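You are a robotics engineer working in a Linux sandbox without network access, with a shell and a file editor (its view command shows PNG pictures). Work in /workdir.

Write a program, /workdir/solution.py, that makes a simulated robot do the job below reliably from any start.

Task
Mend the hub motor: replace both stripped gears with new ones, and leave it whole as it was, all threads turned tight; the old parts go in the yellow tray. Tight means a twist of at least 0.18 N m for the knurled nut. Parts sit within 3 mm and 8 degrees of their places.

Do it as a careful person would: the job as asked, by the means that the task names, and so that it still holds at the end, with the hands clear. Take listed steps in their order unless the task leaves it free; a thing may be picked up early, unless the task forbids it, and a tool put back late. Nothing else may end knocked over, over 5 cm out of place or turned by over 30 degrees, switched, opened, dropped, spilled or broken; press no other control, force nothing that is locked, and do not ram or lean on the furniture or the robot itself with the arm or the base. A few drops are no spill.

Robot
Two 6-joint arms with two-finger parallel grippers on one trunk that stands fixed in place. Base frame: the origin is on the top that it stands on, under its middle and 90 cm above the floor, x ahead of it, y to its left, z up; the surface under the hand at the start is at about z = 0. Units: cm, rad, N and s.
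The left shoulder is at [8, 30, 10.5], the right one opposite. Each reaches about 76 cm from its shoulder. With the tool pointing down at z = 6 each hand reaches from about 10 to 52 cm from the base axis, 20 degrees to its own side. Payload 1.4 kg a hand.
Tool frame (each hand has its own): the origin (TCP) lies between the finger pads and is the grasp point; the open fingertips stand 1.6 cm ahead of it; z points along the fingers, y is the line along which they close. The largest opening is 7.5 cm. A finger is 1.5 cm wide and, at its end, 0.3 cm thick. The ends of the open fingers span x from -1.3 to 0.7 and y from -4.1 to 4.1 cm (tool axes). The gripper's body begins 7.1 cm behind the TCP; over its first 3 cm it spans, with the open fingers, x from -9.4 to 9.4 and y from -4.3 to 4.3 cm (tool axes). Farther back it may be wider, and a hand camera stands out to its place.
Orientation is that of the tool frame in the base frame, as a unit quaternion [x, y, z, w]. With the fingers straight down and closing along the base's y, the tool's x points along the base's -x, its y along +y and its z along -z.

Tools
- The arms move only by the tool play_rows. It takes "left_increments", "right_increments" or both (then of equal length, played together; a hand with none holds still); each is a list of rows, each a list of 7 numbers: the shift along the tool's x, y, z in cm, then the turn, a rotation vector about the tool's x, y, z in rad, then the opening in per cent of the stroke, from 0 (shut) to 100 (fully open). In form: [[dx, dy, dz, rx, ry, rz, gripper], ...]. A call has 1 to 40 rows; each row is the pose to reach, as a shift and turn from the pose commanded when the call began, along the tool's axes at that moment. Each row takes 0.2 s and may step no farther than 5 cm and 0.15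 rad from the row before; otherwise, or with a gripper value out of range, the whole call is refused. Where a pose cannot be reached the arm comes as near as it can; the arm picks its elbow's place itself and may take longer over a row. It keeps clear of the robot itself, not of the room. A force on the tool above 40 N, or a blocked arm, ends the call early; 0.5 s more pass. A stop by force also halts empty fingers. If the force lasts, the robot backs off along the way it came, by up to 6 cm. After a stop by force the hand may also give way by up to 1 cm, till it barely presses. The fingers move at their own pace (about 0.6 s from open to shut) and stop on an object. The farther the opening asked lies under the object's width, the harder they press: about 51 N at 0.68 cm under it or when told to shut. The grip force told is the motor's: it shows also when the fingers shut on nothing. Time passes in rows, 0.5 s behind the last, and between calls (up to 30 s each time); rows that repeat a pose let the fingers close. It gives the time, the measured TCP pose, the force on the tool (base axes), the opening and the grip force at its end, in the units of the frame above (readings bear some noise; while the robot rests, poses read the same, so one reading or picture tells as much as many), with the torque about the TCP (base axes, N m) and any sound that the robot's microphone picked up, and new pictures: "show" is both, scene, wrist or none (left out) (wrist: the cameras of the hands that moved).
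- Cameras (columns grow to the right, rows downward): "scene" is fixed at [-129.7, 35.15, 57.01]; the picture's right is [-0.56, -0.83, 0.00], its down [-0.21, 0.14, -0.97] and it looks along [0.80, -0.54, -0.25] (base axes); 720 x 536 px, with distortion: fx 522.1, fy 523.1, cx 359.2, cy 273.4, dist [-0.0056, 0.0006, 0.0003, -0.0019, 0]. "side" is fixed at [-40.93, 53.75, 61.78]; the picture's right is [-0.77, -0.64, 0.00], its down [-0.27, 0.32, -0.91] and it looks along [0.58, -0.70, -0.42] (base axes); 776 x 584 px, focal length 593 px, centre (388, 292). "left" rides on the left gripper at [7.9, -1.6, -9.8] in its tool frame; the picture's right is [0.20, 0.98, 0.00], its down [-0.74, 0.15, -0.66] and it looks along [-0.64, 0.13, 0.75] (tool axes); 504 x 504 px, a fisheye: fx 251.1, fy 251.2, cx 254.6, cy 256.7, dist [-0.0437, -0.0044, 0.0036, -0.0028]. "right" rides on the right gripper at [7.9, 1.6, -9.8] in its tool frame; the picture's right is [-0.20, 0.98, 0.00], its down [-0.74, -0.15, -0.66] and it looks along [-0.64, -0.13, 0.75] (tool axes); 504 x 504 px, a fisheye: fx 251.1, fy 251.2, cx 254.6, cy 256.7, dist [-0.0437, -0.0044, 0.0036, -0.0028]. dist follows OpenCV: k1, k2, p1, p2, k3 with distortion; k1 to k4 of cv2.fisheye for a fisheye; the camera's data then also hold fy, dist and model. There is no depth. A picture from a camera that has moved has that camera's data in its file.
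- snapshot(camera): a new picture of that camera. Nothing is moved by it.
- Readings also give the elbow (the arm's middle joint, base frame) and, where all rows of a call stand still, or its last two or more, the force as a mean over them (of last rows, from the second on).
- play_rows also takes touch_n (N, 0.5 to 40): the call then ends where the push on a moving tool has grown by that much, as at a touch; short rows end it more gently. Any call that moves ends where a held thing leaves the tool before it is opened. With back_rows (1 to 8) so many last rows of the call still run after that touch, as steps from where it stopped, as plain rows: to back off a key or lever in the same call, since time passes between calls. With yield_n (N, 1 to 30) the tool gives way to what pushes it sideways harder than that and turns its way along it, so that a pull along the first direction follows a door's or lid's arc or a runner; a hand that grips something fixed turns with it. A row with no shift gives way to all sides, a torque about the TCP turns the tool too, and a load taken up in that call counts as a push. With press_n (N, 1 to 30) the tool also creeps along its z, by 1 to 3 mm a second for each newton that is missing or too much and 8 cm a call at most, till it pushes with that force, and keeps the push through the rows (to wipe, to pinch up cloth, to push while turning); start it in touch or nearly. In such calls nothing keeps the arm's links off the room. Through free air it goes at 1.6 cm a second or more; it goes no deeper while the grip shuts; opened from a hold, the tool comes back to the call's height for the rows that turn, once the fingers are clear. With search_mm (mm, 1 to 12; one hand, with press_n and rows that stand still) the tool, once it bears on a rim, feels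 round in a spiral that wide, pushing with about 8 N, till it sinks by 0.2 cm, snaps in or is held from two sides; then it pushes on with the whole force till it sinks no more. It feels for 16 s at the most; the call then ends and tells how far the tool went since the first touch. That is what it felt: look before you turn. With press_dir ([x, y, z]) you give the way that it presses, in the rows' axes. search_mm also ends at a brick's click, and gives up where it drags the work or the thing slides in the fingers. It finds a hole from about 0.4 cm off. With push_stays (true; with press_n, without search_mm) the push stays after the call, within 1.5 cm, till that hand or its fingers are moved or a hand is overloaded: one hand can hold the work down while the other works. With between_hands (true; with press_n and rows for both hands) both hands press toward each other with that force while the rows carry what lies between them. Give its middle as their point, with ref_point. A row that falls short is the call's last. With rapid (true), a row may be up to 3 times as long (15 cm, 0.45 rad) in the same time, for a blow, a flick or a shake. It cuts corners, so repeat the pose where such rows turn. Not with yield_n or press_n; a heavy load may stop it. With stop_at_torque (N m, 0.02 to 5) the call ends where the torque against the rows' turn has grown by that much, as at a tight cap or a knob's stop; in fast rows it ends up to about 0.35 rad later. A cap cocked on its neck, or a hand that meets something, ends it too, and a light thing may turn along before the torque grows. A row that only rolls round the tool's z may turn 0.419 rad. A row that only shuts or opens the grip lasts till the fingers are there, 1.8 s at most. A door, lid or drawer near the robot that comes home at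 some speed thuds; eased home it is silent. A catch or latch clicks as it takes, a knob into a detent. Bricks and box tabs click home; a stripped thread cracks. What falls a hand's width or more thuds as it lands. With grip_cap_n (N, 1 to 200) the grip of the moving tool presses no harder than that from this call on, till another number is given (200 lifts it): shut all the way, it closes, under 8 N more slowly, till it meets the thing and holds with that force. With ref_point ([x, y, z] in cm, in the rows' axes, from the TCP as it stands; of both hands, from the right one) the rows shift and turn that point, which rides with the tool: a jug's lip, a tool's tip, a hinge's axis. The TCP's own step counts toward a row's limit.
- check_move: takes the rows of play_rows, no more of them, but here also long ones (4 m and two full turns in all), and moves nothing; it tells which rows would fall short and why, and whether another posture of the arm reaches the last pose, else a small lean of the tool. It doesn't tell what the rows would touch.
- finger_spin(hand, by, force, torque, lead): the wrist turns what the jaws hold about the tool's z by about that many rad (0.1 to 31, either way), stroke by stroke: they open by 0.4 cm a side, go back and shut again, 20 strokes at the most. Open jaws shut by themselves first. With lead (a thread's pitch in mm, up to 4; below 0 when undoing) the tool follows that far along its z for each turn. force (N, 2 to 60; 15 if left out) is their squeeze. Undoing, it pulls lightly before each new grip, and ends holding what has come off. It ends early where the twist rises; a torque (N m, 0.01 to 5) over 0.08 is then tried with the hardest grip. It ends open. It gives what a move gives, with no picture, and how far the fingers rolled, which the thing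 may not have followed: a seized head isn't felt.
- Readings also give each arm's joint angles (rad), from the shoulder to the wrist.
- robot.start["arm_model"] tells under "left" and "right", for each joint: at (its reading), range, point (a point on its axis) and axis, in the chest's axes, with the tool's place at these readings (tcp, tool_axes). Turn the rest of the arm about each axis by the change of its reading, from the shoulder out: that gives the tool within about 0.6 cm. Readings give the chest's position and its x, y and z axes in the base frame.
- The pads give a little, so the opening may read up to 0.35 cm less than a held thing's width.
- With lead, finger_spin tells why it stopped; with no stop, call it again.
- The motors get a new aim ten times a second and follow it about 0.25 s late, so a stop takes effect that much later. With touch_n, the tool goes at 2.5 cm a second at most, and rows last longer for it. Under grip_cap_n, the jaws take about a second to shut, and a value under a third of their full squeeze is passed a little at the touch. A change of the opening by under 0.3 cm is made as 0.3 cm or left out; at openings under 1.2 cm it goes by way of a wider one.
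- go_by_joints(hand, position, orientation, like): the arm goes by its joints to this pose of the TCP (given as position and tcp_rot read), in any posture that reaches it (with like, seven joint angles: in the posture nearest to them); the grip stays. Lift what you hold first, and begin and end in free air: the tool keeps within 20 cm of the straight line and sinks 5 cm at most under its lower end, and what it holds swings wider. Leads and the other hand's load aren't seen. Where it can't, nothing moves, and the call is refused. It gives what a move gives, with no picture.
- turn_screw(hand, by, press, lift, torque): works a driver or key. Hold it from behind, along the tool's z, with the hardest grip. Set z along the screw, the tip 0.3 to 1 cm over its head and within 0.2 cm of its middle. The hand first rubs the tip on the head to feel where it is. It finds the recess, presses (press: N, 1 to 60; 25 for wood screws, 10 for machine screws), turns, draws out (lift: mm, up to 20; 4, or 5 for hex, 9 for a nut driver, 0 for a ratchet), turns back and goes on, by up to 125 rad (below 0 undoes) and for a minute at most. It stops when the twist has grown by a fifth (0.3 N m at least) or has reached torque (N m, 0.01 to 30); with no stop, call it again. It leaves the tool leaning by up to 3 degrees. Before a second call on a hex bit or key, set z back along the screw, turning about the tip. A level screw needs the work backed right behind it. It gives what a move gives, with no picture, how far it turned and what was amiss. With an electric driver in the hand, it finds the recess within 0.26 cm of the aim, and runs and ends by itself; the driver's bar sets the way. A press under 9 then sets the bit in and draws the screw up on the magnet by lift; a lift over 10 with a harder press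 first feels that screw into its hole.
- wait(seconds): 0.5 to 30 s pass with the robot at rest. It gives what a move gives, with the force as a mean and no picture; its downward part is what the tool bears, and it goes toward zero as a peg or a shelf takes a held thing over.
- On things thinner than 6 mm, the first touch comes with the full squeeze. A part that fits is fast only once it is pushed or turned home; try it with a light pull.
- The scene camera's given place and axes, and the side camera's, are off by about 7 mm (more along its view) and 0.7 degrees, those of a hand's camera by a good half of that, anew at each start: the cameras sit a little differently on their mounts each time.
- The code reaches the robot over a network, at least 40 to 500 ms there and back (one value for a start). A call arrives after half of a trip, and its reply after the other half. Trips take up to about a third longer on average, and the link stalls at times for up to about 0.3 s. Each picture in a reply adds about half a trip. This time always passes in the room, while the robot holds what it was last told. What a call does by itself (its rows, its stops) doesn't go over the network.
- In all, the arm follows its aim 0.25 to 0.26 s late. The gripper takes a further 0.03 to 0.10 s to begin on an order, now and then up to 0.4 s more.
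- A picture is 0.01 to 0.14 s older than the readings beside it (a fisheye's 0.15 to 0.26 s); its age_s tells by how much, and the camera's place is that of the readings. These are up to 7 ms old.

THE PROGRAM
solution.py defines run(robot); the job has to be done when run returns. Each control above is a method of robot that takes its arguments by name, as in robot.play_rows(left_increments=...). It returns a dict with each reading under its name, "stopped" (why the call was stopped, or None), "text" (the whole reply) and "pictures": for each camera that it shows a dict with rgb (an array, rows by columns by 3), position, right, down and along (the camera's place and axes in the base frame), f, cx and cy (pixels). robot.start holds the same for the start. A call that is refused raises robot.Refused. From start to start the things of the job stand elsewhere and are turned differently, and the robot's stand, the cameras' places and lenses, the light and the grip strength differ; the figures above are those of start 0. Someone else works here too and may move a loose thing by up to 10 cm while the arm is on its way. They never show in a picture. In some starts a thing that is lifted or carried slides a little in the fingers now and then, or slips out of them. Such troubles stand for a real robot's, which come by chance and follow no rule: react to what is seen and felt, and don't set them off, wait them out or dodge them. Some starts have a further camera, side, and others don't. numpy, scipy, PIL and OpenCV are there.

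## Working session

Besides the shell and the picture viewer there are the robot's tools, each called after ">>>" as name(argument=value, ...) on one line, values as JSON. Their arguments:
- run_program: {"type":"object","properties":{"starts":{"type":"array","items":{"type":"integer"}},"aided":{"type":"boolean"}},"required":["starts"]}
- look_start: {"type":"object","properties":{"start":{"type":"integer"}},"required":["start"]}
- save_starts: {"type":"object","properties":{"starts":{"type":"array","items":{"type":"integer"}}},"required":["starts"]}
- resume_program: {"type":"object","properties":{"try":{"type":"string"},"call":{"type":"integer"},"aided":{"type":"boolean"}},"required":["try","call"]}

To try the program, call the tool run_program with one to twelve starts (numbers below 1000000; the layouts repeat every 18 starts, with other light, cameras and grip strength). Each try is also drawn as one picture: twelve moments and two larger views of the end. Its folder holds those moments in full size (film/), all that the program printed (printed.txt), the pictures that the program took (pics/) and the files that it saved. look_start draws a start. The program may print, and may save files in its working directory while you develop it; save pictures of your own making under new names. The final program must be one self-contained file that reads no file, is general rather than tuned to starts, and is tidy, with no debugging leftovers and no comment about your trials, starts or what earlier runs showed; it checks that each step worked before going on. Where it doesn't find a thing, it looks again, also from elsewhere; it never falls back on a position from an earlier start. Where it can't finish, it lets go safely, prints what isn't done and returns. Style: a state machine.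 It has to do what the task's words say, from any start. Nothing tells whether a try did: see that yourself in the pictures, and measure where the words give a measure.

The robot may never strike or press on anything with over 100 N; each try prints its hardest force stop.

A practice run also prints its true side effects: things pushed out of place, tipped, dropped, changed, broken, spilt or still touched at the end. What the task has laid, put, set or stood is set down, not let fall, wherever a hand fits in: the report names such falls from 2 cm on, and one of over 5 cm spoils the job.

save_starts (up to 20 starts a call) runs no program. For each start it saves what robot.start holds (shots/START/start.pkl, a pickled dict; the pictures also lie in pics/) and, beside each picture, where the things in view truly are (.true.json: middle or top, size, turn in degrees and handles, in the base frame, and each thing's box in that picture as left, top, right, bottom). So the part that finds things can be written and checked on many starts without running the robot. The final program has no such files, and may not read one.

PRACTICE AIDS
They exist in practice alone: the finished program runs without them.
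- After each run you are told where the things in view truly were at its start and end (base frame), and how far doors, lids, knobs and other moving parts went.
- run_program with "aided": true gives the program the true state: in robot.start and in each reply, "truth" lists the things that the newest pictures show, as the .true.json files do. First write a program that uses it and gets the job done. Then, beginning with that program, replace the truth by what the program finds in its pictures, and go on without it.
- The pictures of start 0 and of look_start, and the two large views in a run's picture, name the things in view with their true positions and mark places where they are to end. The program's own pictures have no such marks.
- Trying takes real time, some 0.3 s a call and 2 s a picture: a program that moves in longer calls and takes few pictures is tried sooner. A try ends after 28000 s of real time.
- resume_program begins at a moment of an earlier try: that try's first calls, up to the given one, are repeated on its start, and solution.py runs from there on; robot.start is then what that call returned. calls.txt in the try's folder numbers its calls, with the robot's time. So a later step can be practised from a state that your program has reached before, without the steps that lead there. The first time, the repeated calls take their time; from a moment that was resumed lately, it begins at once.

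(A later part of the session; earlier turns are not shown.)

```bash
cd /workdir; python3 -c "
import json,pickle
for s in range(18):
    t=json.load(open(f'shots/{s}/pics/000_scene.true.json'))['things']
    d=pickle.load(open(f'shots/{s}/start.pkl','rb'))
    print('---',s, 'L',d['left_position'],'R',d['right_position'], list(d['pictures']), 'scene', d['pictures']['scene']['position'], 'side', d['pictures'].get('side',{}).get('position'), d['chest position'])
    for x in t:
        if any(k in x['name'] for k in ['gear','motor','nut','spacer','tray']):
            print('   ',x['name'],x.get('centre',x.get('top')),x.get('size'),x.get('yaw'),x.get('foot_top_z'))
"
python3 -c "
from PIL import Image
for c in ['side','scene']:
    W=Image.new('RGB',(776*3,584*2))
    for i in range(6):
        W.paste(Image.open(f'shots/{i}/pics/000_{c}.png'),((i%3)*776,(i//3)*584))
    W.save(f'pics/m_{c}.png')
"
```

```text
--- 0 L [30.48, 29.71, 13.28] R [39.83, -29.69, 12.17] ['scene', 'right', 'left', 'side'] scene [-129.7    35.15   57.01] side [-40.93  53.75  61.78] [-0.01, -0.01, 10.5]
    planet gear [23.5, 15.0, 2.2] [3.8, 3.9, 2.0] -175.0 [1.2, 3.2]
    planet gear [38.1, 15.9, 2.2] [3.8, 3.9, 2.0] 86.0 [1.2, 3.2]
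    motor cover [31.8, 6.3, 8.6] [11.6, 11.6, 3.6] -90.0 [6.8, 10.4]
    seal spacer [31.8, 6.3, 10.9] [2.4, 2.4, 1.0] -90.0 [10.4, 11.4]
    knurled nut [31.8, 6.3, 11.9] [3.0, 3.0, 1.1] -90.0 [11.4, 12.5]
    yellow tray [36.2, -21.1, 1.6] [11.8, 8.8] -90.0 None
    scrap tray [36.2, -21.1, 2.7] [13.0, 10.0, 3.0] -90.0 [1.2, 4.2]
    motor shell [31.8, 6.3, 7.3] [12.4, 12.4, 11.3] -90.0 [1.6, 12.9]
--- 1 L [30.56, 29.65, 12.63] R [39.61, -29.65, 12.75] ['scene', 'right', 'left', 'side'] scene [-56.46  17.75 127.  ] side [ 71.17  40.21 127.01] [-0.01, -0.01, 10.51]
    planet gear [20.5, 17.4, 2.2] [3.8, 3.9, 2.0] -88.0 [1.2, 3.2]
    planet gear [23.3, 26.3, 1.0] [3.8, 3.9, 2.0] -117.0 [0.0, 2.0]
    motor cover [31.8, 6.3, 8.6] [11.6, 11.6, 3.6] -90.0 [6.8, 10.4]
    seal spacer [31.8, 6.3, 10.9] [2.4, 2.4, 1.0] -90.0 [10.4, 11.4]
    knurled nut [31.8, 6.3, 11.9] [3.0, 3.0, 1.1] -90.0 [11.4, 12.5]
    yellow tray [36.2, -21.1, 1.6] [11.8, 8.8] -90.0 None
    scrap tray [36.2, -21.1, 2.7] [13.0, 10.0, 3.0] -90.0 [1.2, 4.2]
    motor shell [31.8, 6.3, 7.3] [12.4, 12.4, 11.3] -90.0 [1.6, 12.9]
--- 2 L [30.51, 29.66, 11.94] R [39.6, -29.7, 12.26] ['scene', 'right', 'left', 'side'] scene [-62.64  15.74 120.78] side [ 65.63  42.12 126.16] [-0.01, 0.0, 10.51]
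    planet gear [22.1, 16.7, 2.2] [3.8, 3.9, 2.0] 19.0 [1.2, 3.2]
    planet gear [30.6, 15.6, 2.2] [3.8, 3.9, 2.0] -65.0 [1.2, 3.2]
    motor cover [31.8, 6.3, 8.6] [11.6, 11.6, 3.6] -90.0 [6.8, 10.4]
    seal spacer [31.8, 6.3, 10.9] [2.4, 2.4, 1.0] -90.0 [10.4, 11.4]
    knurled nut [31.8, 6.3, 11.9] [3.0, 3.0, 1.1] -90.0 [11.4, 12.5]
    yellow tray [36.2, -21.1, 1.6] [11.8, 8.8] -90.0 None
    scrap tray [36.2, -21.1, 2.7] [13.0, 10.0, 3.0] -90.0 [1.2, 4.2]
    motor shell [31.8, 6.3, 7.3] [12.4, 12.4, 11.3] -90.0 [1.6, 12.9]
--- 3 L [30.52, 29.69, 12.09] R [39.74, -29.63, 12.17] ['scene', 'right', 'left', 'side'] scene [-52.4   25.82 115.41] side [  7.76  79.15 132.02] [0.0, -0.01, 10.48]
    planet gear [21.1, 20.7, 2.2] [3.8, 3.9, 2.0] -162.0 [1.2, 3.2]
    planet gear [29.2, 16.6, 2.2] [3.8, 3.9, 2.0] 6.0 [1.2, 3.2]
    motor cover [31.8, 6.3, 8.6] [11.6, 11.6, 3.6] -90.0 [6.8, 10.4]
    seal spacer [31.8, 6.3, 10.9] [2.4, 2.4, 1.0] -90.0 [10.4, 11.4]
    knurled nut [31.8, 6.3, 11.9] [3.0, 3.0, 1.1] -90.0 [11.4, 12.5]
    yellow tray [36.2, -21.1, 1.6] [11.8, 8.8] -90.0 None
    scrap tray [36.2, -21.1, 2.7] [13.0, 10.0, 3.0] -90.0 [1.2, 4.2]
    motor shell [31.8, 6.3, 7.3] [12.4, 12.4, 11.3] -90.0 [1.6, 12.9]
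--- 4 L [30.72, 29.7, 11.9] R [39.71, -29.65, 12.22] ['scene', 'right', 'left', 'side'] scene [-91.96  26.62 143.96] side [-14.74  36.31 125.51] [0.01, -0.0, 10.51]
    planet gear [25.3, 23.1, 2.2] [3.8, 3.9, 2.0] 157.0 [1.2, 3.2]
    planet gear [36.9, 17.4, 2.2] [3.8, 3.9, 2.0] -56.0 [1.2, 3.2]
    motor cover [31.8, 6.3, 8.6] [11.6, 11.6, 3.6] -90.0 [6.8, 10.4]
    seal spacer [31.8, 6.3, 10.9] [2.4, 2.4, 1.0] -90.0 [10.4, 11.4]
    knurled nut [31.8, 6.3, 11.9] [3.0, 3.0, 1.1] -90.0 [11.4, 12.5]
    yellow tray [36.2, -21.1, 1.6] [11.8, 8.8] -90.0 None
    scrap tray [36.2, -21.1, 2.7] [13.0, 10.0, 3.0] -90.0 [1.2, 4.2]
    motor shell [31.8, 6.3, 7.3] [12.4, 12.4, 11.3] -90.0 [1.6, 12.9]
    motor leaflet [48.2, 3.0, 14.9] [42.0, 10.5, 29.8] -90.0 [0.0, 29.8]
    motor repair board [31.4, -1.9, 1.4] [52.0, 22.0, 2.8] -90.0 [0.0, 2.8]
--- 5 L [30.37, 29.73, 14.31] R [39.74, -29.64, 12.21] ['scene', 'right', 'left', 'side'] scene [-41.49  22.87 130.46] side [ 85.43  33.52 130.48] [-0.0, -0.0, 10.5]
    planet gear [19.8, 9.1, 2.0] [3.8, 3.9, 2.0] 83.0 [-0.2, 4.1]
    planet gear [24.0, 21.2, 2.2] [3.8, 3.9, 2.0] -46.0 [1.2, 3.2]
    motor cover [31.8, 6.3, 8.6] [11.6, 11.6, 3.6] -90.0 [6.8, 10.4]
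    seal spacer [31.8, 6.3, 10.9] [2.4, 2.4, 1.0] -90.0 [10.4, 11.4]
    knurled nut [31.8, 6.3, 11.9] [3.0, 3.0, 1.1] -90.0 [11.4, 12.5]
    yellow tray [36.2, -21.1, 1.6] [11.8, 8.8] -90.0 None
    scrap tray [36.2, -21.1, 2.7] [13.0, 10.0, 3.0] -90.0 [1.2, 4.2]
    motor shell [31.8, 6.3, 7.3] [12.4, 12.4, 11.3] -90.0 [1.6, 12.9]
--- 6 L [30.49, 29.69, 12.89] R [39.71, -29.62, 12.18] ['scene', 'right', 'left', 'side'] scene [-40.27  41.57  97.56] side [ 57.94  39.07 131.95] [0.01, 0.01, 10.49]
    planet gear [26.5, 15.7, 2.2] [3.8, 3.9, 2.0] -17.0 [1.2, 3.2]
    planet gear [33.8, 16.4, 2.2] [3.8, 3.9, 2.0] -93.0 [1.2, 3.2]
    motor cover [31.8, 6.3, 8.6] [11.6, 11.6, 3.6] -90.0 [6.8, 10.4]
    seal spacer [31.8, 6.3, 10.9] [2.4, 2.4, 1.0] -90.0 [10.4, 11.4]
    knurled nut [31.8, 6.3, 11.9] [3.0, 3.0, 1.1] -90.0 [11.4, 12.5]
    yellow tray [36.2, -21.1, 1.6] [11.8, 8.8] -90.0 None
    scrap tray [36.2, -21.1, 2.7] [13.0, 10.0, 3.0] -90.0 [1.2, 4.2]
    motor shell [31.8, 6.3, 7.3] [12.4, 12.4, 11.3] -90.0 [1.6, 12.9]
--- 7 L [30.53, 29.66, 12.32] R [39.66, -29.65, 12.2] ['scene', 'right', 'left', 'side'] scene [-75.32   0.72 126.46] side [110.62  27.23 126.44] [-0.02, -0.01, 10.49]
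    planet gear [21.3, 17.7, 2.2] [3.8, 3.9, 2.0] -176.0 [1.2, 3.2]
    planet gear [29.6, 26.1, 1.0] [3.8, 3.9, 2.0] -55.0 [0.0, 2.0]
    motor cover [31.8, 6.3, 8.6] [11.6, 11.6, 3.6] -90.0 [6.8, 10.4]
    seal spacer [31.8, 6.3, 10.9] [2.4, 2.4, 1.0] -90.0 [10.4, 11.4]
    knurled nut [31.8, 6.3, 11.9] [3.0, 3.0, 1.1] -90.0 [11.4, 12.5]
    yellow tray [36.2, -21.1, 1.6] [11.8, 8.8] -90.0 None
    scrap tray [36.2, -21.1, 2.7] [13.0, 10.0, 3.0] -90.0 [1.2, 4.2]
    motor shell [31.8, 6.3, 7.3] [12.4, 12.4, 11.3] -90.0 [1.6, 12.9]
--- 8 L [30.42, 29.68, 13.38] R [39.72, -29.63, 12.16] ['scene', 'right', 'left', 'side'] scene [-60.86  41.93  67.75] side [83.44 52.97 98.  ] [0.0, -0.02, 10.51]
    planet gear [22.2, 21.5, 2.2] [3.8, 3.9, 2.0] -32.0 [1.2, 3.2]
    planet gear [30.2, 16.7, 2.2] [3.8, 3.9, 2.0] -76.0 [1.2, 3.2]
    motor cover [31.8, 6.3, 8.6] [11.6, 11.6, 3.6] -90.0 [6.8, 10.4]
    seal spacer [31.8, 6.3, 10.9] [2.4, 2.4, 1.0] -90.0 [10.4, 11.4]
    knurled nut [31.8, 6.3, 11.9] [3.0, 3.0, 1.1] -90.0 [11.4, 12.5]
    yellow tray [36.2, -21.1, 1.6] [11.8, 8.8] -90.0 None
    scrap tray [36.2, -21.1, 2.7] [13.0, 10.0, 3.0] -90.0 [1.2, 4.2]
    motor shell [31.8, 6.3, 7.3] [12.4, 12.4, 11.3] -90.0 [1.6, 12.9]
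--- 9 L [30.63, 29.67, 11.82] R [39.57, -29.62, 12.22] ['scene', 'right', 'left', 'side'] scene [-47.87  59.15 140.48] side [-112.26   13.86  140.53] [-0.02, 0.02, 10.49]
    planet gear [25.8, 26.2, 1.0] [3.8, 3.9, 2.0] 134.0 [0.0, 2.0]
    planet gear [21.6, 16.1, 2.2] [3.8, 3.9, 2.0] 41.0 [1.2, 3.2]
    motor cover [31.8, 6.3, 8.6] [11.6, 11.6, 3.6] -90.0 [6.8, 10.4]
    seal spacer [31.8, 6.3, 10.9] [2.4, 2.4, 1.0] -90.0 [10.4, 11.4]
    knurled nut [31.8, 6.3, 11.9] [3.0, 3.0, 1.1] -90.0 [11.4, 12.5]
    yellow tray [36.2, -21.1, 1.6] [11.8, 8.8] -90.0 None
    scrap tray [36.2, -21.1, 2.7] [13.0, 10.0, 3.0] -90.0 [1.2, 4.2]
    motor shell [31.8, 6.3, 7.3] [12.4, 12.4, 11.3] -90.0 [1.6, 12.9]
    motor leaflet [48.2, 3.0, 14.9] [42.0, 10.5, 29.8] -90.0 [0.0, 29.8]
--- 10 L [30.46, 29.7, 12.63] R [39.82, -29.62, 12.18] ['scene', 'right', 'left', 'side'] scene [-53.08  22.61 120.06] side [  5.54  75.96 137.48] [-0.01, 0.01, 10.49]
    planet gear [24.3, 21.3, 2.2] [3.8, 3.9, 2.0] -12.0 [1.2, 3.2]
    planet gear [30.4, 20.7, 2.2] [3.8, 3.9, 2.0] 175.0 [1.2, 3.2]
    motor cover [31.8, 6.3, 8.6] [11.6, 11.6, 3.6] -90.0 [6.8, 10.4]
    seal spacer [31.8, 6.3, 10.9] [2.4, 2.4, 1.0] -90.0 [10.4, 11.4]
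    knurled nut [31.8, 6.3, 11.9] [3.0, 3.0, 1.1] -90.0 [11.4, 12.5]
    yellow tray [36.2, -21.1, 1.6] [11.8, 8.8] -90.0 None
    scrap tray [36.2, -21.1, 2.7] [13.0, 10.0, 3.0] -90.0 [1.2, 4.2]
    motor shell [31.8, 6.3, 7.3] [12.4, 12.4, 11.3] -90.0 [1.6, 12.9]
--- 11 L [30.3, 29.68, 14.15] R [39.61, -29.65, 12.23] ['scene', 'right', 'left', 'side'] scene [-78.12  44.64 137.86] side [ 68.31  44.07 120.31] [0.0, 0.01, 10.49]
    planet gear [25.9, 22.0, 2.2] [3.8, 3.9, 2.0] 172.0 [1.2, 3.2]
    planet gear [20.8, 12.4, 2.2] [3.8, 3.9, 2.0] -65.0 [1.2, 3.2]
    motor cover [31.8, 6.3, 8.6] [11.6, 11.6, 3.6] -90.0 [6.8, 10.4]
    seal spacer [31.8, 6.3, 10.9] [2.4, 2.4, 1.0] -90.0 [10.4, 11.4]
    knurled nut [31.8, 6.3, 11.9] [3.0, 3.0, 1.1] -90.0 [11.4, 12.5]
    yellow tray [36.2, -21.1, 1.6] [11.8, 8.8] -90.0 None
    scrap tray [36.2, -21.1, 2.7] [13.0, 10.0, 3.0] -90.0 [1.2, 4.2]
    motor shell [31.8, 6.3, 7.3] [12.4, 12.4, 11.3] -90.0 [1.6, 12.9]
--- 12 L [30.57, 29.62, 12.03] R [39.69, -29.69, 12.21] ['scene', 'right', 'left', 'side'] scene [-65.43  42.96  50.96] side [ 6.83 68.66 56.12] [-0.01, 0.01, 10.5]
    planet gear [28.2, 21.2, 2.2] [3.8, 3.9, 2.0] 176.0 [1.2, 3.2]
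    planet gear [38.0, 15.8, 2.2] [3.8, 3.9, 2.0] -102.0 [1.2, 3.2]
    motor cover [31.8, 6.3, 8.6] [11.6, 11.6, 3.6] -90.0 [6.8, 10.4]
    seal spacer [31.8, 6.3, 10.9] [2.4, 2.4, 1.0] -90.0 [10.4, 11.4]
    knurled nut [31.8, 6.3, 11.9] [3.0, 3.0, 1.1] -90.0 [11.4, 12.5]
    yellow tray [36.2, -21.1, 1.6] [11.8, 8.8] -90.0 None
    scrap tray [36.2, -21.1, 2.7] [13.0, 10.0, 3.0] -90.0 [1.2, 4.2]
    motor shell [31.8, 6.3, 7.3] [12.4, 12.4, 11.3] -90.0 [1.6, 12.9]
--- 13 L [30.55, 29.66, 12.11] R [39.73, -29.66, 12.18] ['scene', 'right', 'left', 'side'] scene [-48.96  14.96 133.83] side [ 11.3   37.35 133.81] [-0.01, 0.02, 10.5]
    planet gear [27.4, 26.4, 1.0] [3.8, 3.9, 2.0] -144.0 [0.0, 2.0]
    planet gear [37.7, 16.9, 2.2] [3.8, 3.9, 2.0] 33.0 [1.2, 3.2]
    motor cover [31.8, 6.3, 8.6] [11.6, 11.6, 3.6] -90.0 [6.8, 10.4]
    seal spacer [31.8, 6.3, 10.9] [2.4, 2.4, 1.0] -90.0 [10.4, 11.4]
    knurled nut [31.8, 6.3, 11.9] [3.0, 3.0, 1.1] -90.0 [11.4, 12.5]
    yellow tray [36.2, -21.1, 1.6] [11.8, 8.8] -90.0 None
    scrap tray [36.2, -21.1, 2.7] [13.0, 10.0, 3.0] -90.0 [1.2, 4.2]
    motor shell [31.8, 6.3, 7.3] [12.4, 12.4, 11.3] -90.0 [1.6, 12.9]
    motor leaflet [48.2, 3.0, 14.9] [42.0, 10.5, 29.8] -90.0 [0.0, 29.8]
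--- 14 L [30.5, 29.72, 12.69] R [39.69, -29.65, 12.15] ['scene', 'right', 'left', 'side'] scene [-81.88  27.93  67.81] side [-124.8    82.88   97.26] [0.02, 0.02, 10.5]
    planet gear [22.6, 14.7, 2.2] [3.8, 3.9, 2.0] 98.0 [1.2, 3.2]
    planet gear [28.7, 22.3, 2.2] [3.8, 3.9, 2.0] -35.0 [1.2, 3.2]
    motor cover [31.8, 6.3, 8.6] [11.6, 11.6, 3.6] -90.0 [6.8, 10.4]
    seal spacer [31.8, 6.3, 10.9] [2.4, 2.4, 1.0] -90.0 [10.4, 11.4]
    knurled nut [31.8, 6.3, 11.9] [3.0, 3.0, 1.1] -90.0 [11.4, 12.5]
    yellow tray [36.2, -21.1, 1.6] [11.8, 8.8] -90.0 None
    scrap tray [36.2, -21.1, 2.7] [13.0, 10.0, 3.0] -90.0 [1.2, 4.2]
    motor shell [31.8, 6.3, 7.3] [12.4, 12.4, 11.3] -90.0 [1.6, 12.9]
    motor leaflet [48.2, 3.0, 14.9] [42.0, 10.5, 29.8] -90.0 [0.0, 29.8]
--- 15 L [30.65, 29.69, 11.9] R [39.67, -29.62, 12.24] ['scene', 'right', 'left', 'side'] scene [-29.29  18.05 142.28] side [ 91.56  23.32 142.28] [-0.01, 0.01, 10.49]
    planet gear [25.9, 21.9, 2.2] [3.8, 3.9, 2.0] 174.0 [1.2, 3.2]
    planet gear [33.9, 19.6, 2.2] [3.8, 3.9, 2.0] -39.0 [1.2, 3.2]
    motor cover [31.8, 6.3, 8.6] [11.6, 11.6, 3.6] -90.0 [6.8, 10.4]
    seal spacer [31.8, 6.3, 10.9] [2.4, 2.4, 1.0] -90.0 [10.4, 11.4]
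    knurled nut [31.8, 6.3, 11.9] [3.0, 3.0, 1.1] -90.0 [11.4, 12.5]
    yellow tray [36.2, -21.1, 1.6] [11.8, 8.8] -90.0 None
    scrap tray [36.2, -21.1, 2.7] [13.0, 10.0, 3.0] -90.0 [1.2, 4.2]
    motor shell [31.8, 6.3, 7.3] [12.4, 12.4, 11.3] -90.0 [1.6, 12.9]
--- 16 L [30.52, 29.64, 12.17] R [39.64, -29.64, 12.18] ['scene', 'right', 'left', 'side'] scene [-44.6   41.96  92.63] side [120.07 117.25 119.74] [0.0, -0.0, 10.49]
    planet gear [29.9, 18.5, 2.2] [3.8, 3.9, 2.0] 100.0 [1.2, 3.2]
    planet gear [34.8, 15.4, 2.2] [3.8, 3.9, 2.0] -77.0 [1.2, 3.2]
    motor cover [31.8, 6.3, 8.6] [11.6, 11.6, 3.6] -90.0 [6.8, 10.4]
    seal spacer [31.8, 6.3, 10.9] [2.4, 2.4, 1.0] -90.0 [10.4, 11.4]
    knurled nut [31.8, 6.3, 11.9] [3.0, 3.0, 1.1] -90.0 [11.4, 12.5]
    yellow tray [36.2, -21.1, 1.6] [11.8, 8.8] -90.0 None
    scrap tray [36.2, -21.1, 2.7] [13.0, 10.0, 3.0] -90.0 [1.2, 4.2]
    motor shell [31.8, 6.3, 7.3] [12.4, 12.4, 11.3] -90.0 [1.6, 12.9]
--- 17 L [30.5, 29.66, 12.72] R [39.82, -29.6, 12.25] ['scene', 'right', 'left', 'side'] scene [-114.22   30.53  108.68] side [-30.96  46.66  95.46] [-0.0, -0.0, 10.5]
    planet gear [23.7, 22.9, 2.2] [3.8, 3.9, 2.0] 32.0 [1.2, 3.2]
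    planet gear [33.8, 19.5, 2.2] [3.8, 3.9, 2.0] 122.0 [1.2, 3.2]
    motor cover [31.8, 6.3, 8.6] [11.6, 11.6, 3.6] -90.0 [6.8, 10.4]
    seal spacer [31.8, 6.3, 10.9] [2.4, 2.4, 1.0] -90.0 [10.4, 11.4]
    knurled nut [31.8, 6.3, 11.9] [3.0, 3.0, 1.1] -90.0 [11.4, 12.5]
    yellow tray [36.2, -21.1, 1.6] [11.8, 8.8] -90.0 None
    scrap tray [36.2, -21.1, 2.7] [13.0, 10.0, 3.0] -90.0 [1.2, 4.2]
    motor shell [31.8, 6.3, 7.3] [12.4, 12.4, 11.3] -90.0 [1.6, 12.9]
    motor leaflet [48.2, 3.0, 14.9] [42.0, 10.5, 29.8] -90.0 [0.0, 29.8]
```

View /workdir/pics/m_side.png

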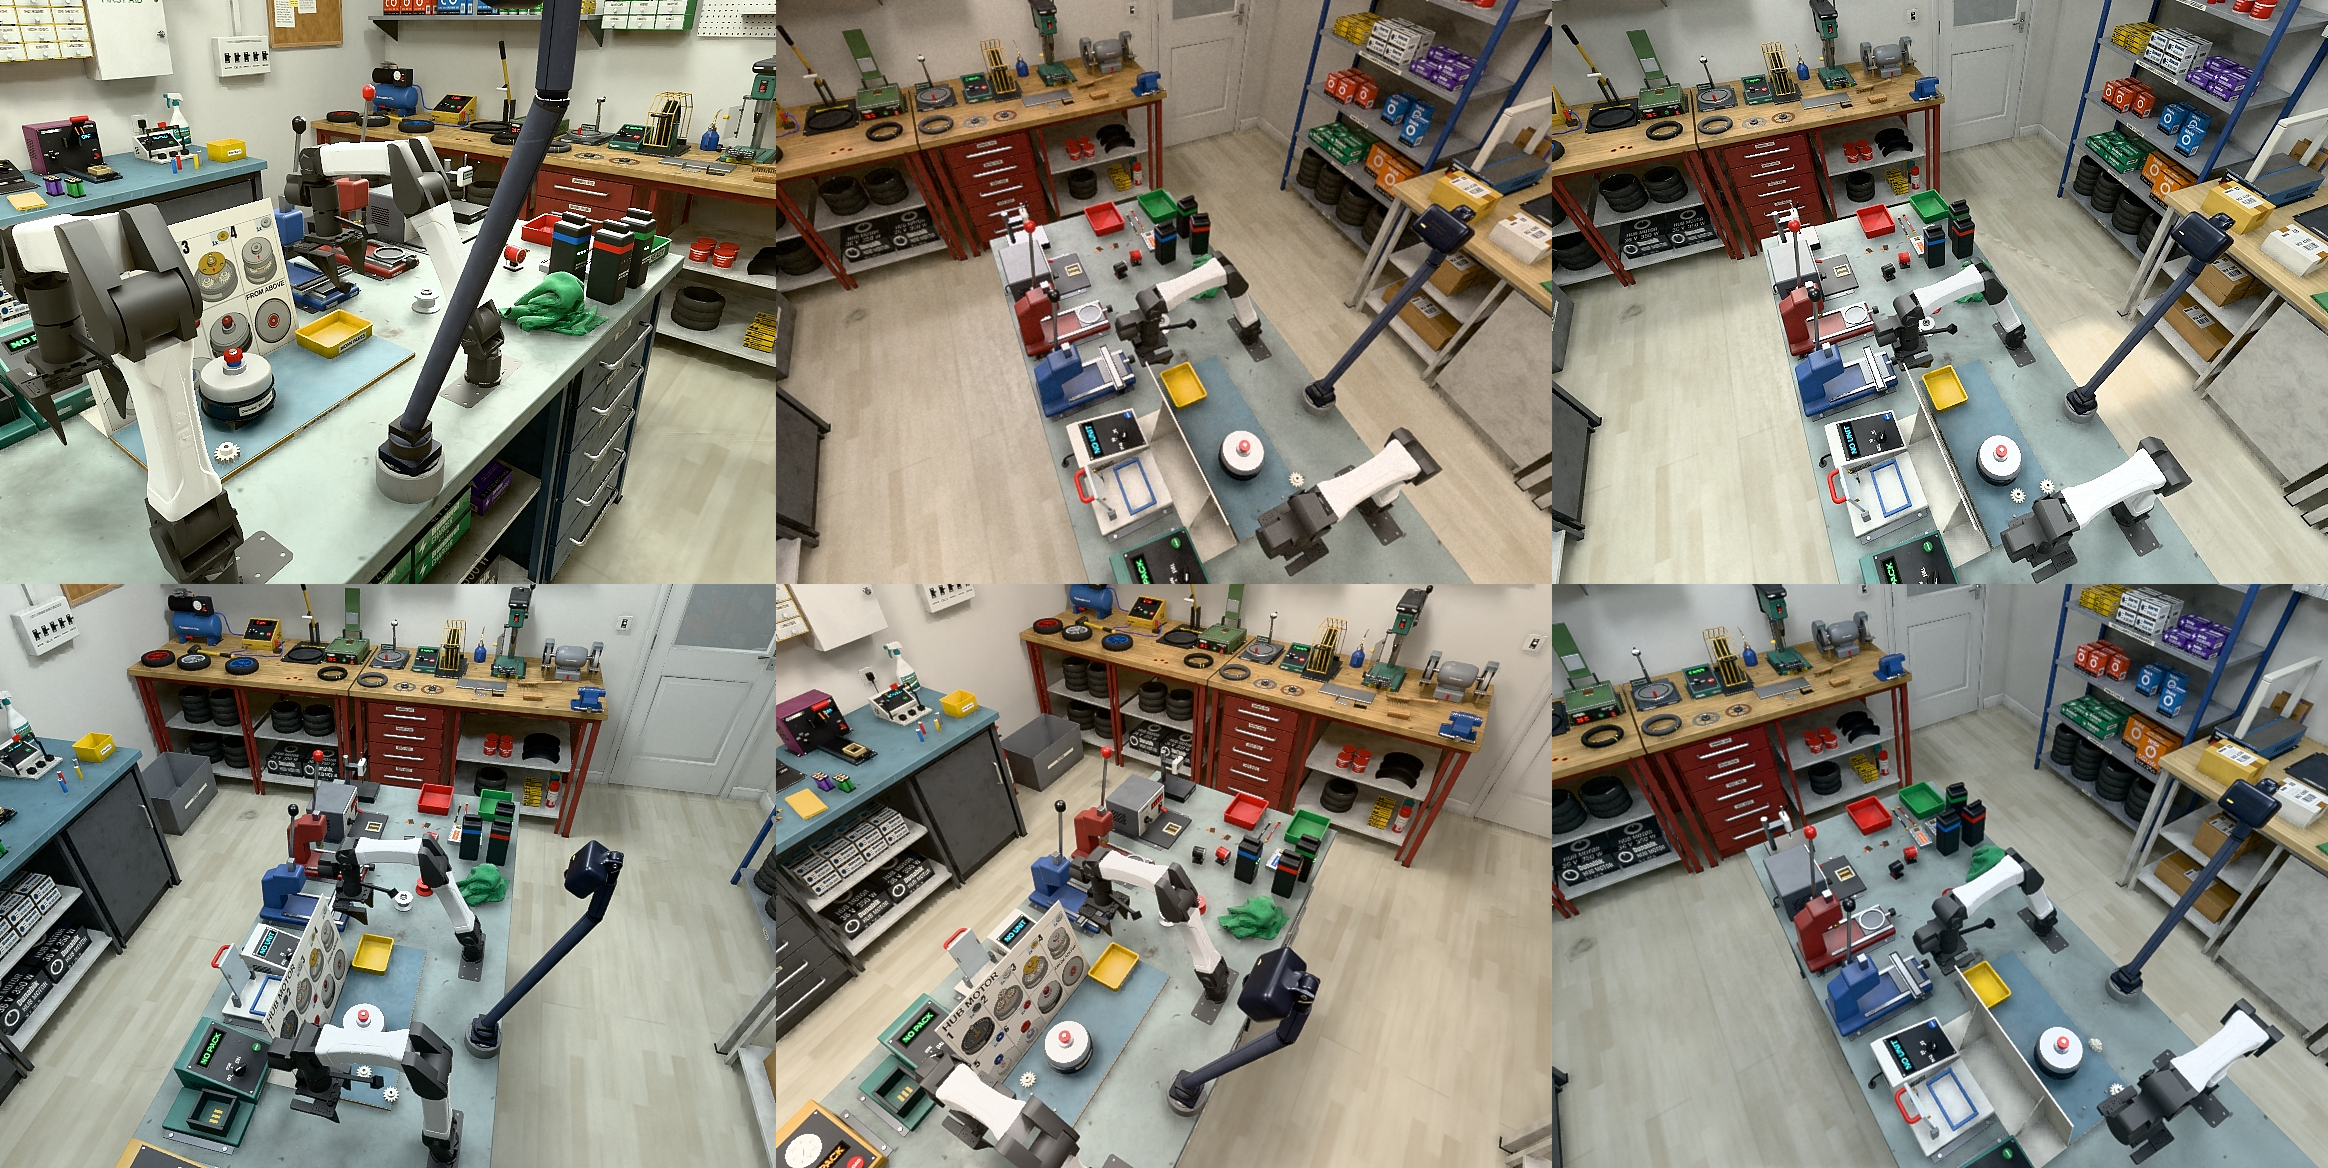

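```bash
mkdir -p /workdir/dev && cd /workdir/dev && cat > lib0.py <<'EOF'
import numpy as np, json, pickle, os
from scipy.spatial.transform import Rotation as Rot

DOWN = np.diag([-1.0, 1.0, -1.0])
def rz(a): return Rot.from_rotvec([0, 0, a]).as_matrix()
def ry(a): return Rot.from_rotvec([0, a, 0]).as_matrix()
def rx(a): return Rot.from_rotvec([a, 0, 0]).as_matrix()

class Arm:
    def __init__(s, robot, side):
        s.robot, s.side = robot, side
        s.take(robot.start)
        s.cp, s.cR = s.p.copy(), s.R.copy()
        s.g = s.w / 7.5 * 100
    def take(s, r):
        s.r = r
        s.p = np.array(r[s.side + '_position'], float)
        s.R = Rot.from_quat(r[s.side + '_tcp_rot']).as_matrix()
        s.w = r[s.side + '_width']
        s.f = np.array(r[s.side + '_force'])
        s.q = np.array(r[s.side + '_joint angles'])
    def move(s, p=None, R=None, g=None, step=3.0, astep=0.12, hold=0, **kw):
        p = s.cp if p is None else np.array(p, float)
        R = s.cR if R is None else R
        if g is not None: s.g = g
        d = s.cR.T @ (p - s.cp)
        v = Rot.from_matrix(s.cR.T @ R).as_rotvec()
        n = max(1, int(np.ceil(max(np.linalg.norm(d) / step, np.linalg.norm(v) / astep))))
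        n = min(n, 40 - hold)
        rows = [[*(d * k / n), *(v * k / n), min(100, s.g)] for k in range(1, n + 1)]
        rows += [rows[-1]] * hold
        rows = [[float(x) for x in r] for r in rows]
        r = s.robot.play_rows(**{s.side + '_increments': rows}, **kw)
        s.cp, s.cR = p.copy(), R.copy()
        s.take(r)
        print(s.side, 'cmd', np.round(p, 2), 'got', s.p, 'rot err', np.round(np.degrees(Rot.from_matrix(s.R @ R.T).as_rotvec()), 2), 'F', s.f, 'w', s.w, 'q', s.q, r['stopped'])
        return r
EOF
cat > e1.py <<'EOF'
def run(robot):
    print(os.getcwd(), os.listdir('.'))
    print([x for x in dir(robot) if not x.startswith('_')])
    L = Arm(robot, 'left'); R = Arm(robot, 'right')
    r = L.move([30, 25, 22], DOWN)
    print(r['text']); print(r.keys())
    L.move([28, 14, 22], DOWN @ ry(-0.0) , show='wrist')
    L.move([33, 12, 22], ry(-0.7) @ DOWN, show='wrist')
    L.move([33, -2, 22], rz(-0.2) @ ry(-0.7) @ DOWN, show='wrist')
    L.move([33, 8, 30], ry(-0.5) @ DOWN, show='wrist')
    L.move([32, 6, 20], DOWN, show='wrist')
    r = L.move([32, 6, 16], DOWN, show='both')
    print(r['text']); print(r.keys(), r.get('truth'))
    r = robot.snapshot(camera='left')
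    print(r['text']); print(r.keys())
EOF
cat lib0.py e1.py > ../solution.py
```

```text
(no output)
```

>>> run_program(starts=[0], aided=true)

```text
start 0: the program ran to its end; ended at 12 s after 8 calls; force stops 0; side effects: motor cover is still touched; picture: runs/002_start0/film.png
truly, at the start (base frame, cm): planet gear middle [23.5, 15.0, 2.2], turned -175.0 degrees; planet gear middle [38.1, 15.9, 2.2], turned 86.0 degrees; motor cover middle [31.8, 6.3, 8.6], turned -90.0 degrees; seal spacer middle [31.8, 6.3, 10.9], turned -90.0 degrees; knurled nut middle [31.8, 6.3, 11.9], turned -90.0 degrees; yellow tray top [36.2, -21.1, 1.6], turned -90.0 degrees; scrap tray middle [36.2, -21.1, 2.7], turned -90.0 degrees; crimp press sliding table middle [54.0, -36.0, 3.8], slid to 12.0 (shut 0.0, open 12.0); wheel hub bearing middle [32.0, -47.0, 4.1], slid to 0.0 (shut 0.0, open 0.7); wheel hub middle [32.0, -47.0, 1.9], turned 0.0 degrees; motor shell middle [31.8, 6.3, 7.3], turned -90.0 degrees; programmer speed limit dial middle [59.5, -12.2, 6.6], turned to 0.0 degrees (shut 0.0, open 120.0); crimp press ram middle [66.5, -36.0, 16.7], slid to -0.0 (shut 0.0, open 3.6); pack charger mode dial middle [58.8, 25.3, 7.4], turned to 0.0 degrees (shut 0.0, open 120.0); wheel hub bearing middle [26.0, -56.0, 4.1], slid to 0.0 (shut 0.0, open 0.7); wheel hub middle [26.0, -56.0, 1.9], turned 0.0 degrees
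truly, at the end (base frame, cm): planet gear middle [23.5, 15.0, 2.2], turned -175.0 degrees; planet gear middle [38.1, 15.9, 2.2], turned 86.0 degrees; motor cover middle [31.8, 6.3, 8.6], turned -90.0 degrees; seal spacer middle [31.8, 6.3, 10.9], turned -90.0 degrees; knurled nut middle [31.8, 6.3, 11.9], turned -90.0 degrees; yellow tray top [36.2, -21.1, 1.6], turned -90.0 degrees; motor shell middle [31.8, 6.3, 7.3], turned -90.0 degrees; scrap tray middle [36.2, -21.1, 2.7], turned -90.0 degrees; motor repair board middle [31.4, -1.9, 1.4], turned -90.0 degrees; motor leaflet middle [48.2, 3.0, 14.9], turned -90.0 degrees; crimp press sliding table middle [54.0, -36.0, 3.8], slid to 12.0 (shut 0.0, open 12.0); wheel hub bearing middle [32.0, -47.0, 4.1], slid to 0.0 (shut 0.0, open 0.7); wheel hub middle [32.0, -47.0, 1.9], turned 0.0 degrees; programmer speed limit dial middle [59.5, -12.2, 6.6], turned to 0.0 degrees (shut 0.0, open 120.0); crimp press ram middle [66.5, -36.0, 16.7], slid to -0.0 (shut 0.0, open 3.6); wheel hub bearing middle [26.0, -56.0, 4.1], slid to 0.0 (shut 0.0, open 0.7)
truly, parts that move: crimp press sliding table slides from 0 (shut) to 120 (open) mm: 120 at the start, 120 to 120 on the way, 120 at the end; wheel hub bearing slides from 0 (shut) to 7 (open) mm: 0 at the start, 0 to 0 on the way, 0 at the end; programmer speed limit dial turns from 0 (shut) to 120 (open) degrees: 0 at the start, 0 to 0 on the way, 0 at the end; crimp press ram slides from 0 (shut) to 36 (open) mm: -0 at the start, -0 to -0 on the way, -0 at the end; pack charger mode dial turns from 0 (shut) to 120 (open) degrees: 0 at the start, 0 to 0 on the way, 0 at the end
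_ft_torque', 'right_width', 'right_grasp_force', 'right_joint angles', 'right_elbow', "left joints allow a turn about the tool's z of", 'chest position', 'chest axes', 'truth', 'pictures']) [{'name': 'planet gear', 'centre': [23.5, 15.0, 2.2], 'size': [3.8, 3.9, 2.0], 'yaw': -175.0, 'tilt': 0, 'foot_top_z': [1.2, 3.2]}, {'name': 'planet gear', 'centre': [38.1, 15.9, 2.2], 'size': [3.8, 3.9, 2.0], 'yaw': 86.0, 'tilt': 0, 'foot_top_z': [1.2, 3.2]}, {'name': 'motor cover', 'centre': [31.8, 6.3, 8.6], 'size': [11.6, 11.6, 3.6], 'yaw': -90.0, 'tilt': 0, 'foot_top_z': [6.8, 10.4]}, {'name': 'seal spacer', 'centre': [31.8, 6.3, 10.9], 'size': [2.4, 2.4, 1.0], 'yaw': -90.0, 'tilt': 0, 'foot_top_z': [10.4, 11.4]}, {'name': 'knurled nut', 'centre': [31.8, 6.3, 11.9], 'size': [3.0, 3.0, 1.1], 'yaw': -90.0, 'tilt': 0, 'foot_top_z': [11.4, 12.5]}, {'name': 'yellow tray', 'top': [36.2, -21.1, 1.6], 'size': [11.8, 8.8], 'yaw': -90.0}, {'name': 'motor shell', 'centre': [31.8, 6.3, 7.3], 'size': [12.4, 12.4, 11.3], 'yaw': -90.0, 'tilt': 0, 'foot_top_z': [1.6, 12.9]}, {'name': 'scrap tray', 'centre': [36.2, -21.1, 2.7], 'size': [13.0, 10.0, 3.0], 'yaw': -90.0, 'tilt': 0, 'foot_top_z': [1.2, 4.2]}, {'name': 'motor repair board', 'centre': [31.4, -1.9, 1.4], 'size': [52.0, 22.0, 2.8], 'yaw': -90.0, 'tilt': 0, 'foot_top_z': [0.0, 2.8]}, {'name': 'motor leaflet', 'centre': [48.2, 3.0, 14.9], 'size': [42.0, 10.5, 29.8], 'yaw': -90.0, 'tilt': 0, 'foot_top_z': [0.0, 29.8]}, {'name': 'crimp press sliding table', 'centre': [54.0, -36.0, 3.8], 'handles': [[47.5, -36.0, 4.6]], 'moves': 'slides', 'axis': [-1.0, 0.0, 0.0], 'now': 12.0, 'shut_open': [0.0, 12.0]}, {'name': 'wheel hub bearing', 'centre': [32.0, -47.0, 4.1], 'moves': 'slides', 'axis': [0.0, 0.0, -1.0], 'now': 0.0, 'shut_open': [0.0, 0.7]},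 {'name': 'wheel hub', 'centre': [32.0, -47.0, 1.9], 'size': [6.8, 6.8, 3.8], 'yaw': 0.0, 'tilt': 0, 'foot_top_z': [0.0, 3.8]}, {'name': 'programmer speed limit dial', 'centre': [59.5, -12.2, 6.6], 'handles': [[59.2, -12.2, 7.3]], 'moves': 'turns', 'axis': [0.3, 0.0, -0.95], 'pivot': [59.8, -12.2, 5.6], 'now': 0.0, 'shut_open': [0.0, 120.0]}, {'name': 'crimp press ram', 'centre': [66.5, -36.0, 16.7], 'moves': 'slides', 'axis': [0.0, 0.0, -1.0], 'now': -0.0, 'shut_open': [0.0, 3.6]}, {'name': 'wheel hub bearing', 'centre': [26.0, -56.0, 4.1], 'moves': 'slides', 'axis': [0.0, 0.0, -1.0], 'now': 0.0, 'shut_open': [0.0, 0.7]}]
taken
dict_keys(['stopped', 'text', 'taken', 'truth', 'pictures'])
```

```bash
cd /workdir/runs/002_start0; ls -R; cut -c1-400 printed.txt; cat calls.txt
```

```text
.:
calls.txt
film
film.png
pics
printed.txt
solution.py

./film:
00_0s.png
01_0s.png
02_7s.png
03_7s.png
04_7s.png
05_7s.png
06_12s.png
07_12s.png
08_12s.png
09_12s.png
10_12s.png
11_12s.png

./pics:
000_left.json
000_left.png
000_right.json
000_right.png
000_scene.json
000_scene.png
000_side.json
000_side.png
002_left.json
002_left.png
003_left.json
003_left.png
004_left.json
004_left.png
006_left.json
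006_left.png
007_left.json
007_left.png
008_left.json
008_left.png
008_scene.json
008_scene.png
009_left.json
009_left.png
/workdir/runs/002_start0 ['.link', 'solution.py', 'printed.txt', 'pics']
['Refused', 'start']
left cmd [30. 25. 22.] got [30.14 27.34 17.61] rot err [-0.23  0.11 -0.11] F [-2.   0.3 -1.4] w 7.5 q [0.091 0.073 0.    1.546 1.524 1.567 0.089] None
time_s: 1.3
left_position: [30.14, 27.34, 17.61]
left_tcp_rot: [0.001, 1.0, -0.002, -0.001]
left_force: [-2.0, 0.3, -1.4]
left_ft_torque: [-0.02, -0.06, -0.03]
left_width: 7.5
left_grasp_force: 0.1
left_joint angles: [0.091, 0.073, 0.0, 1.546, 1.524, 1.567, 0.089]
left_elbow: [9.89, 29.59, 36.79]
left hand out of reach, approached as far as the arm can: row 3 (row 3: joint 4 at its end (1 is at the shoulder); short by 2.4 cm and 0.0 rad)
right_position: [39.83, -29.68, 12.17]
right_tcp_rot: [0.001, 1.0, 0.002, -0.01]
right_force: [-0.5, -0.9, -0.3]
right_ft_torque: [0.02, 0.01, -0.01]
right_width: 7.5
right_grasp_force: 0.1
right_joint angles: [0.007, 0.452, 0.0, 1.286, 1.424, 1.567, 0.009]
right_elbow: [19.5, -29.87, 34.29]
left joints allow a turn about the tool's z of: [2.094, -1.92]
chest position: [-0.01, -0.01, 10.5]
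chest axes: [[1.0, 0.0, 0.0], [0.0, 1.0, 0.0], [0.0, 0.0, 1.0]]
dict_keys(['stopped', 'text', 'time_s', 'left_position', 'left_tcp_rot', 'left_force', 'left_ft_torque', 'left_width', 'left_grasp_force', 'left_joint angles', 'left_elbow', 'left hand out of reach, approached as far as the arm can', 'right_position', 'right_tcp_rot', 'right_force', 'right_ft_torque', 'right_width', 'right_grasp_force', 'right_joint angles', 'right_elbow', "left joints allow a tur
left cmd [28. 14. 22.] got [27.97 16.26 17.68] rot err [-0.57  0.11 -0.11] F [-1.9  2.9 -2.8] w 7.5 q [0.476 0.112 0.    1.503 1.525 1.562 0.473] None
left cmd [33. 12. 22.] got [33.22 14.31 17.73] rot err [-0.19  0.7   0.18] F [ 3.4 -2.4  4.4] w 7.5 q [ 0.661 -0.213  0.     1.894  0.885  1.97   0.546] None
left cmd [33. -2. 22.] got [33.24  0.48 17.73] rot err [-0.33  0.43  0.08] F [-1.9  4.9 -3.4] w 7.5 q [0.948 0.134 0.    1.56  0.895 2.018 0.623] None
left cmd [33.  8. 30.] got [33.2  10.34 25.74] rot err [ 0.03 -0.17 -0.11] F [ 2.2 -1.4  1.9] w 7.5 q [0.707 0.136 0.    1.152 1.457 1.888 0.641] None
left cmd [32.  6. 20.] got [32.14  8.32 15.93] rot err [-0.11 -0.69  0.11] F [-1.5  0.  -0.1] w 7.5 q [0.62  0.408 0.    1.19  1.531 1.576 0.621] None
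left cmd [32.  6. 16.] got [32.11  8.32 12.21] rot err [0.   0.   0.11] F [ 4.3 -3.3  5.5] w 7.49 q [0.618 0.398 0.    1.356 1.388 1.571 0.62 ] None
time_s: 11.6
left_position: [32.11, 8.32, 12.21]
left_tcp_rot: [-0.001, 1.0, 0.0, 0.0]
left_force: [4.3, -3.3, 5.5]
left_ft_torque: [-0.04, 0.01, 0.06]
left_width: 7.49
left_grasp_force: 0.1
left_joint angles: [0.618, 0.398, 0.0, 1.356, 1.388, 1.571, 0.62]
left_elbow: [15.98, 22.89, 34.79]
right_position: [39.83, -29.68, 12.17]
right_tcp_rot: [0.001, 1.0, 0.002, -0.01]
right_force: [0.0, 0.4, -0.2]
right_ft_torque: [-0.01, -0.01, 0.0]
right_width: 7.5
right_grasp_force: 0.0
right_joint angles: [0.007, 0.452, 0.0, 1.285, 1.424, 1.567, 0.009]
right_elbow: [19.5, -29.87, 34.29]
left joints allow a turn about the tool's z of: [2.793, -1.396]
chest position: [-0.01, -0.01, 10.5]
chest axes: [[1.0, 0.0, 0.0], [0.0, 1.0, 0.0], [0.0, 0.0, 1.0]]
dict_keys(['stopped', 'text', 'time_s', 'left_position', 'left_tcp_rot', 'left_force', 'left_ft_torque', 'left_width', 'left_grasp_force', 'left_joint angles', 'left_elbow', 'right_position', 'right_tcp_rot', 'right_force', 'right_ft_torque', 'right_width', 'right_grasp_force', 'right_joint angles', 'right_elbow', "left joints allow a turn about the tool's z of", 'chest position', 'chest axes', 't
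taken
dict_keys(['stopped', 'text', 'taken', 'truth', 'pictures'])
1 1.3 s play_rows
2 2.8 s play_rows
3 4.9 s play_rows
4 6.7 s play_rows
5 8.5 s play_rows
6 10.4 s play_rows
7 11.6 s play_rows
8 12.0 s snapshot
```

View /workdir/runs/002_start0/film.png

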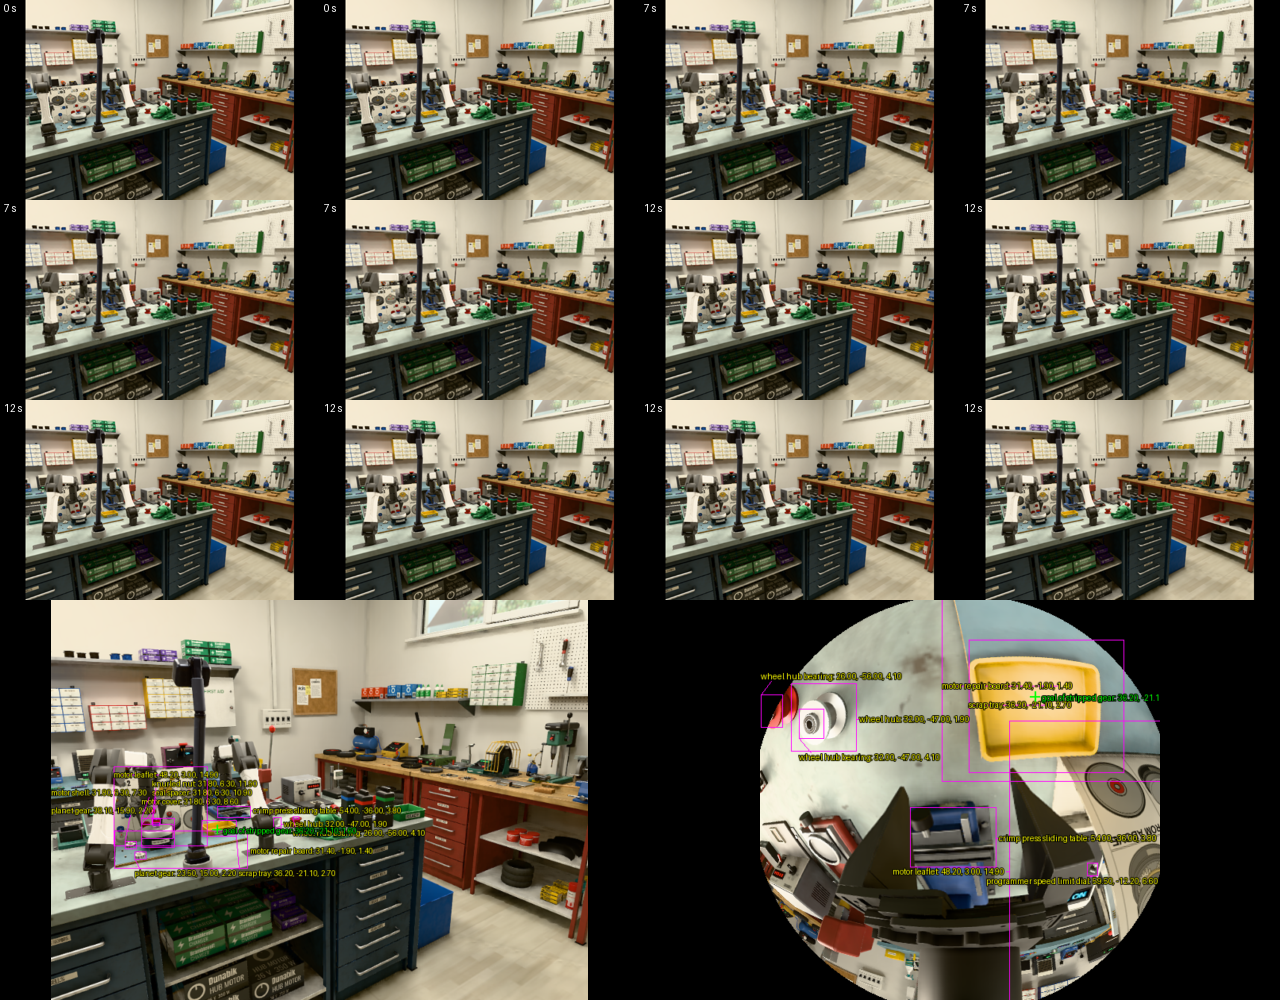

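```bash
cd /workdir; cat > dev/mont.py <<'EOF'
import sys
from PIL import Image, ImageDraw
def mont(files, out, cols=3, scale=1.0, rot=False, crop=None):
    ims=[Image.open(f).convert('RGB') for f in files]
    if crop: ims=[i.crop(crop) for i in ims]
    if rot: ims=[i.rotate(180) for i in ims]
    ims=[i.resize((int(i.width*scale),int(i.height*scale)),Image.LANCZOS) for i in ims]
    w=max(i.width for i in ims); h=max(i.height for i in ims)
    cols=min(cols,len(ims))
    W=Image.new('RGB',(w*cols,h*((len(ims)+cols-1)//cols)))
    for k,i in enumerate(ims):
        ImageDraw.Draw(i).text((2,2),'/'.join(files[k].split('/')[-3:]).replace('/pics',''),fill=(255,255,0))
        W.paste(i,((k%cols)*w,(k//cols)*h))
    W.save(out)
if __name__=='__main__':
    import argparse
    a=argparse.ArgumentParser(); a.add_argument('out'); a.add_argument('files',nargs='+'); a.add_argument('-c',type=int,default=3); a.add_argument('-s',type=float,default=1); a.add_argument('-r',action='store_true'); a.add_argument('--crop')
    a=a.parse_args(); mont(a.files,a.out,a.c,a.s,a.r,tuple(map(int,a.crop.split(','))) if a.crop else None)
EOF
python3 dev/mont.py pics/m.png runs/002_start0/pics/00[2-8]_left.png -r -s 1.3
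```

```text
(no output)
```

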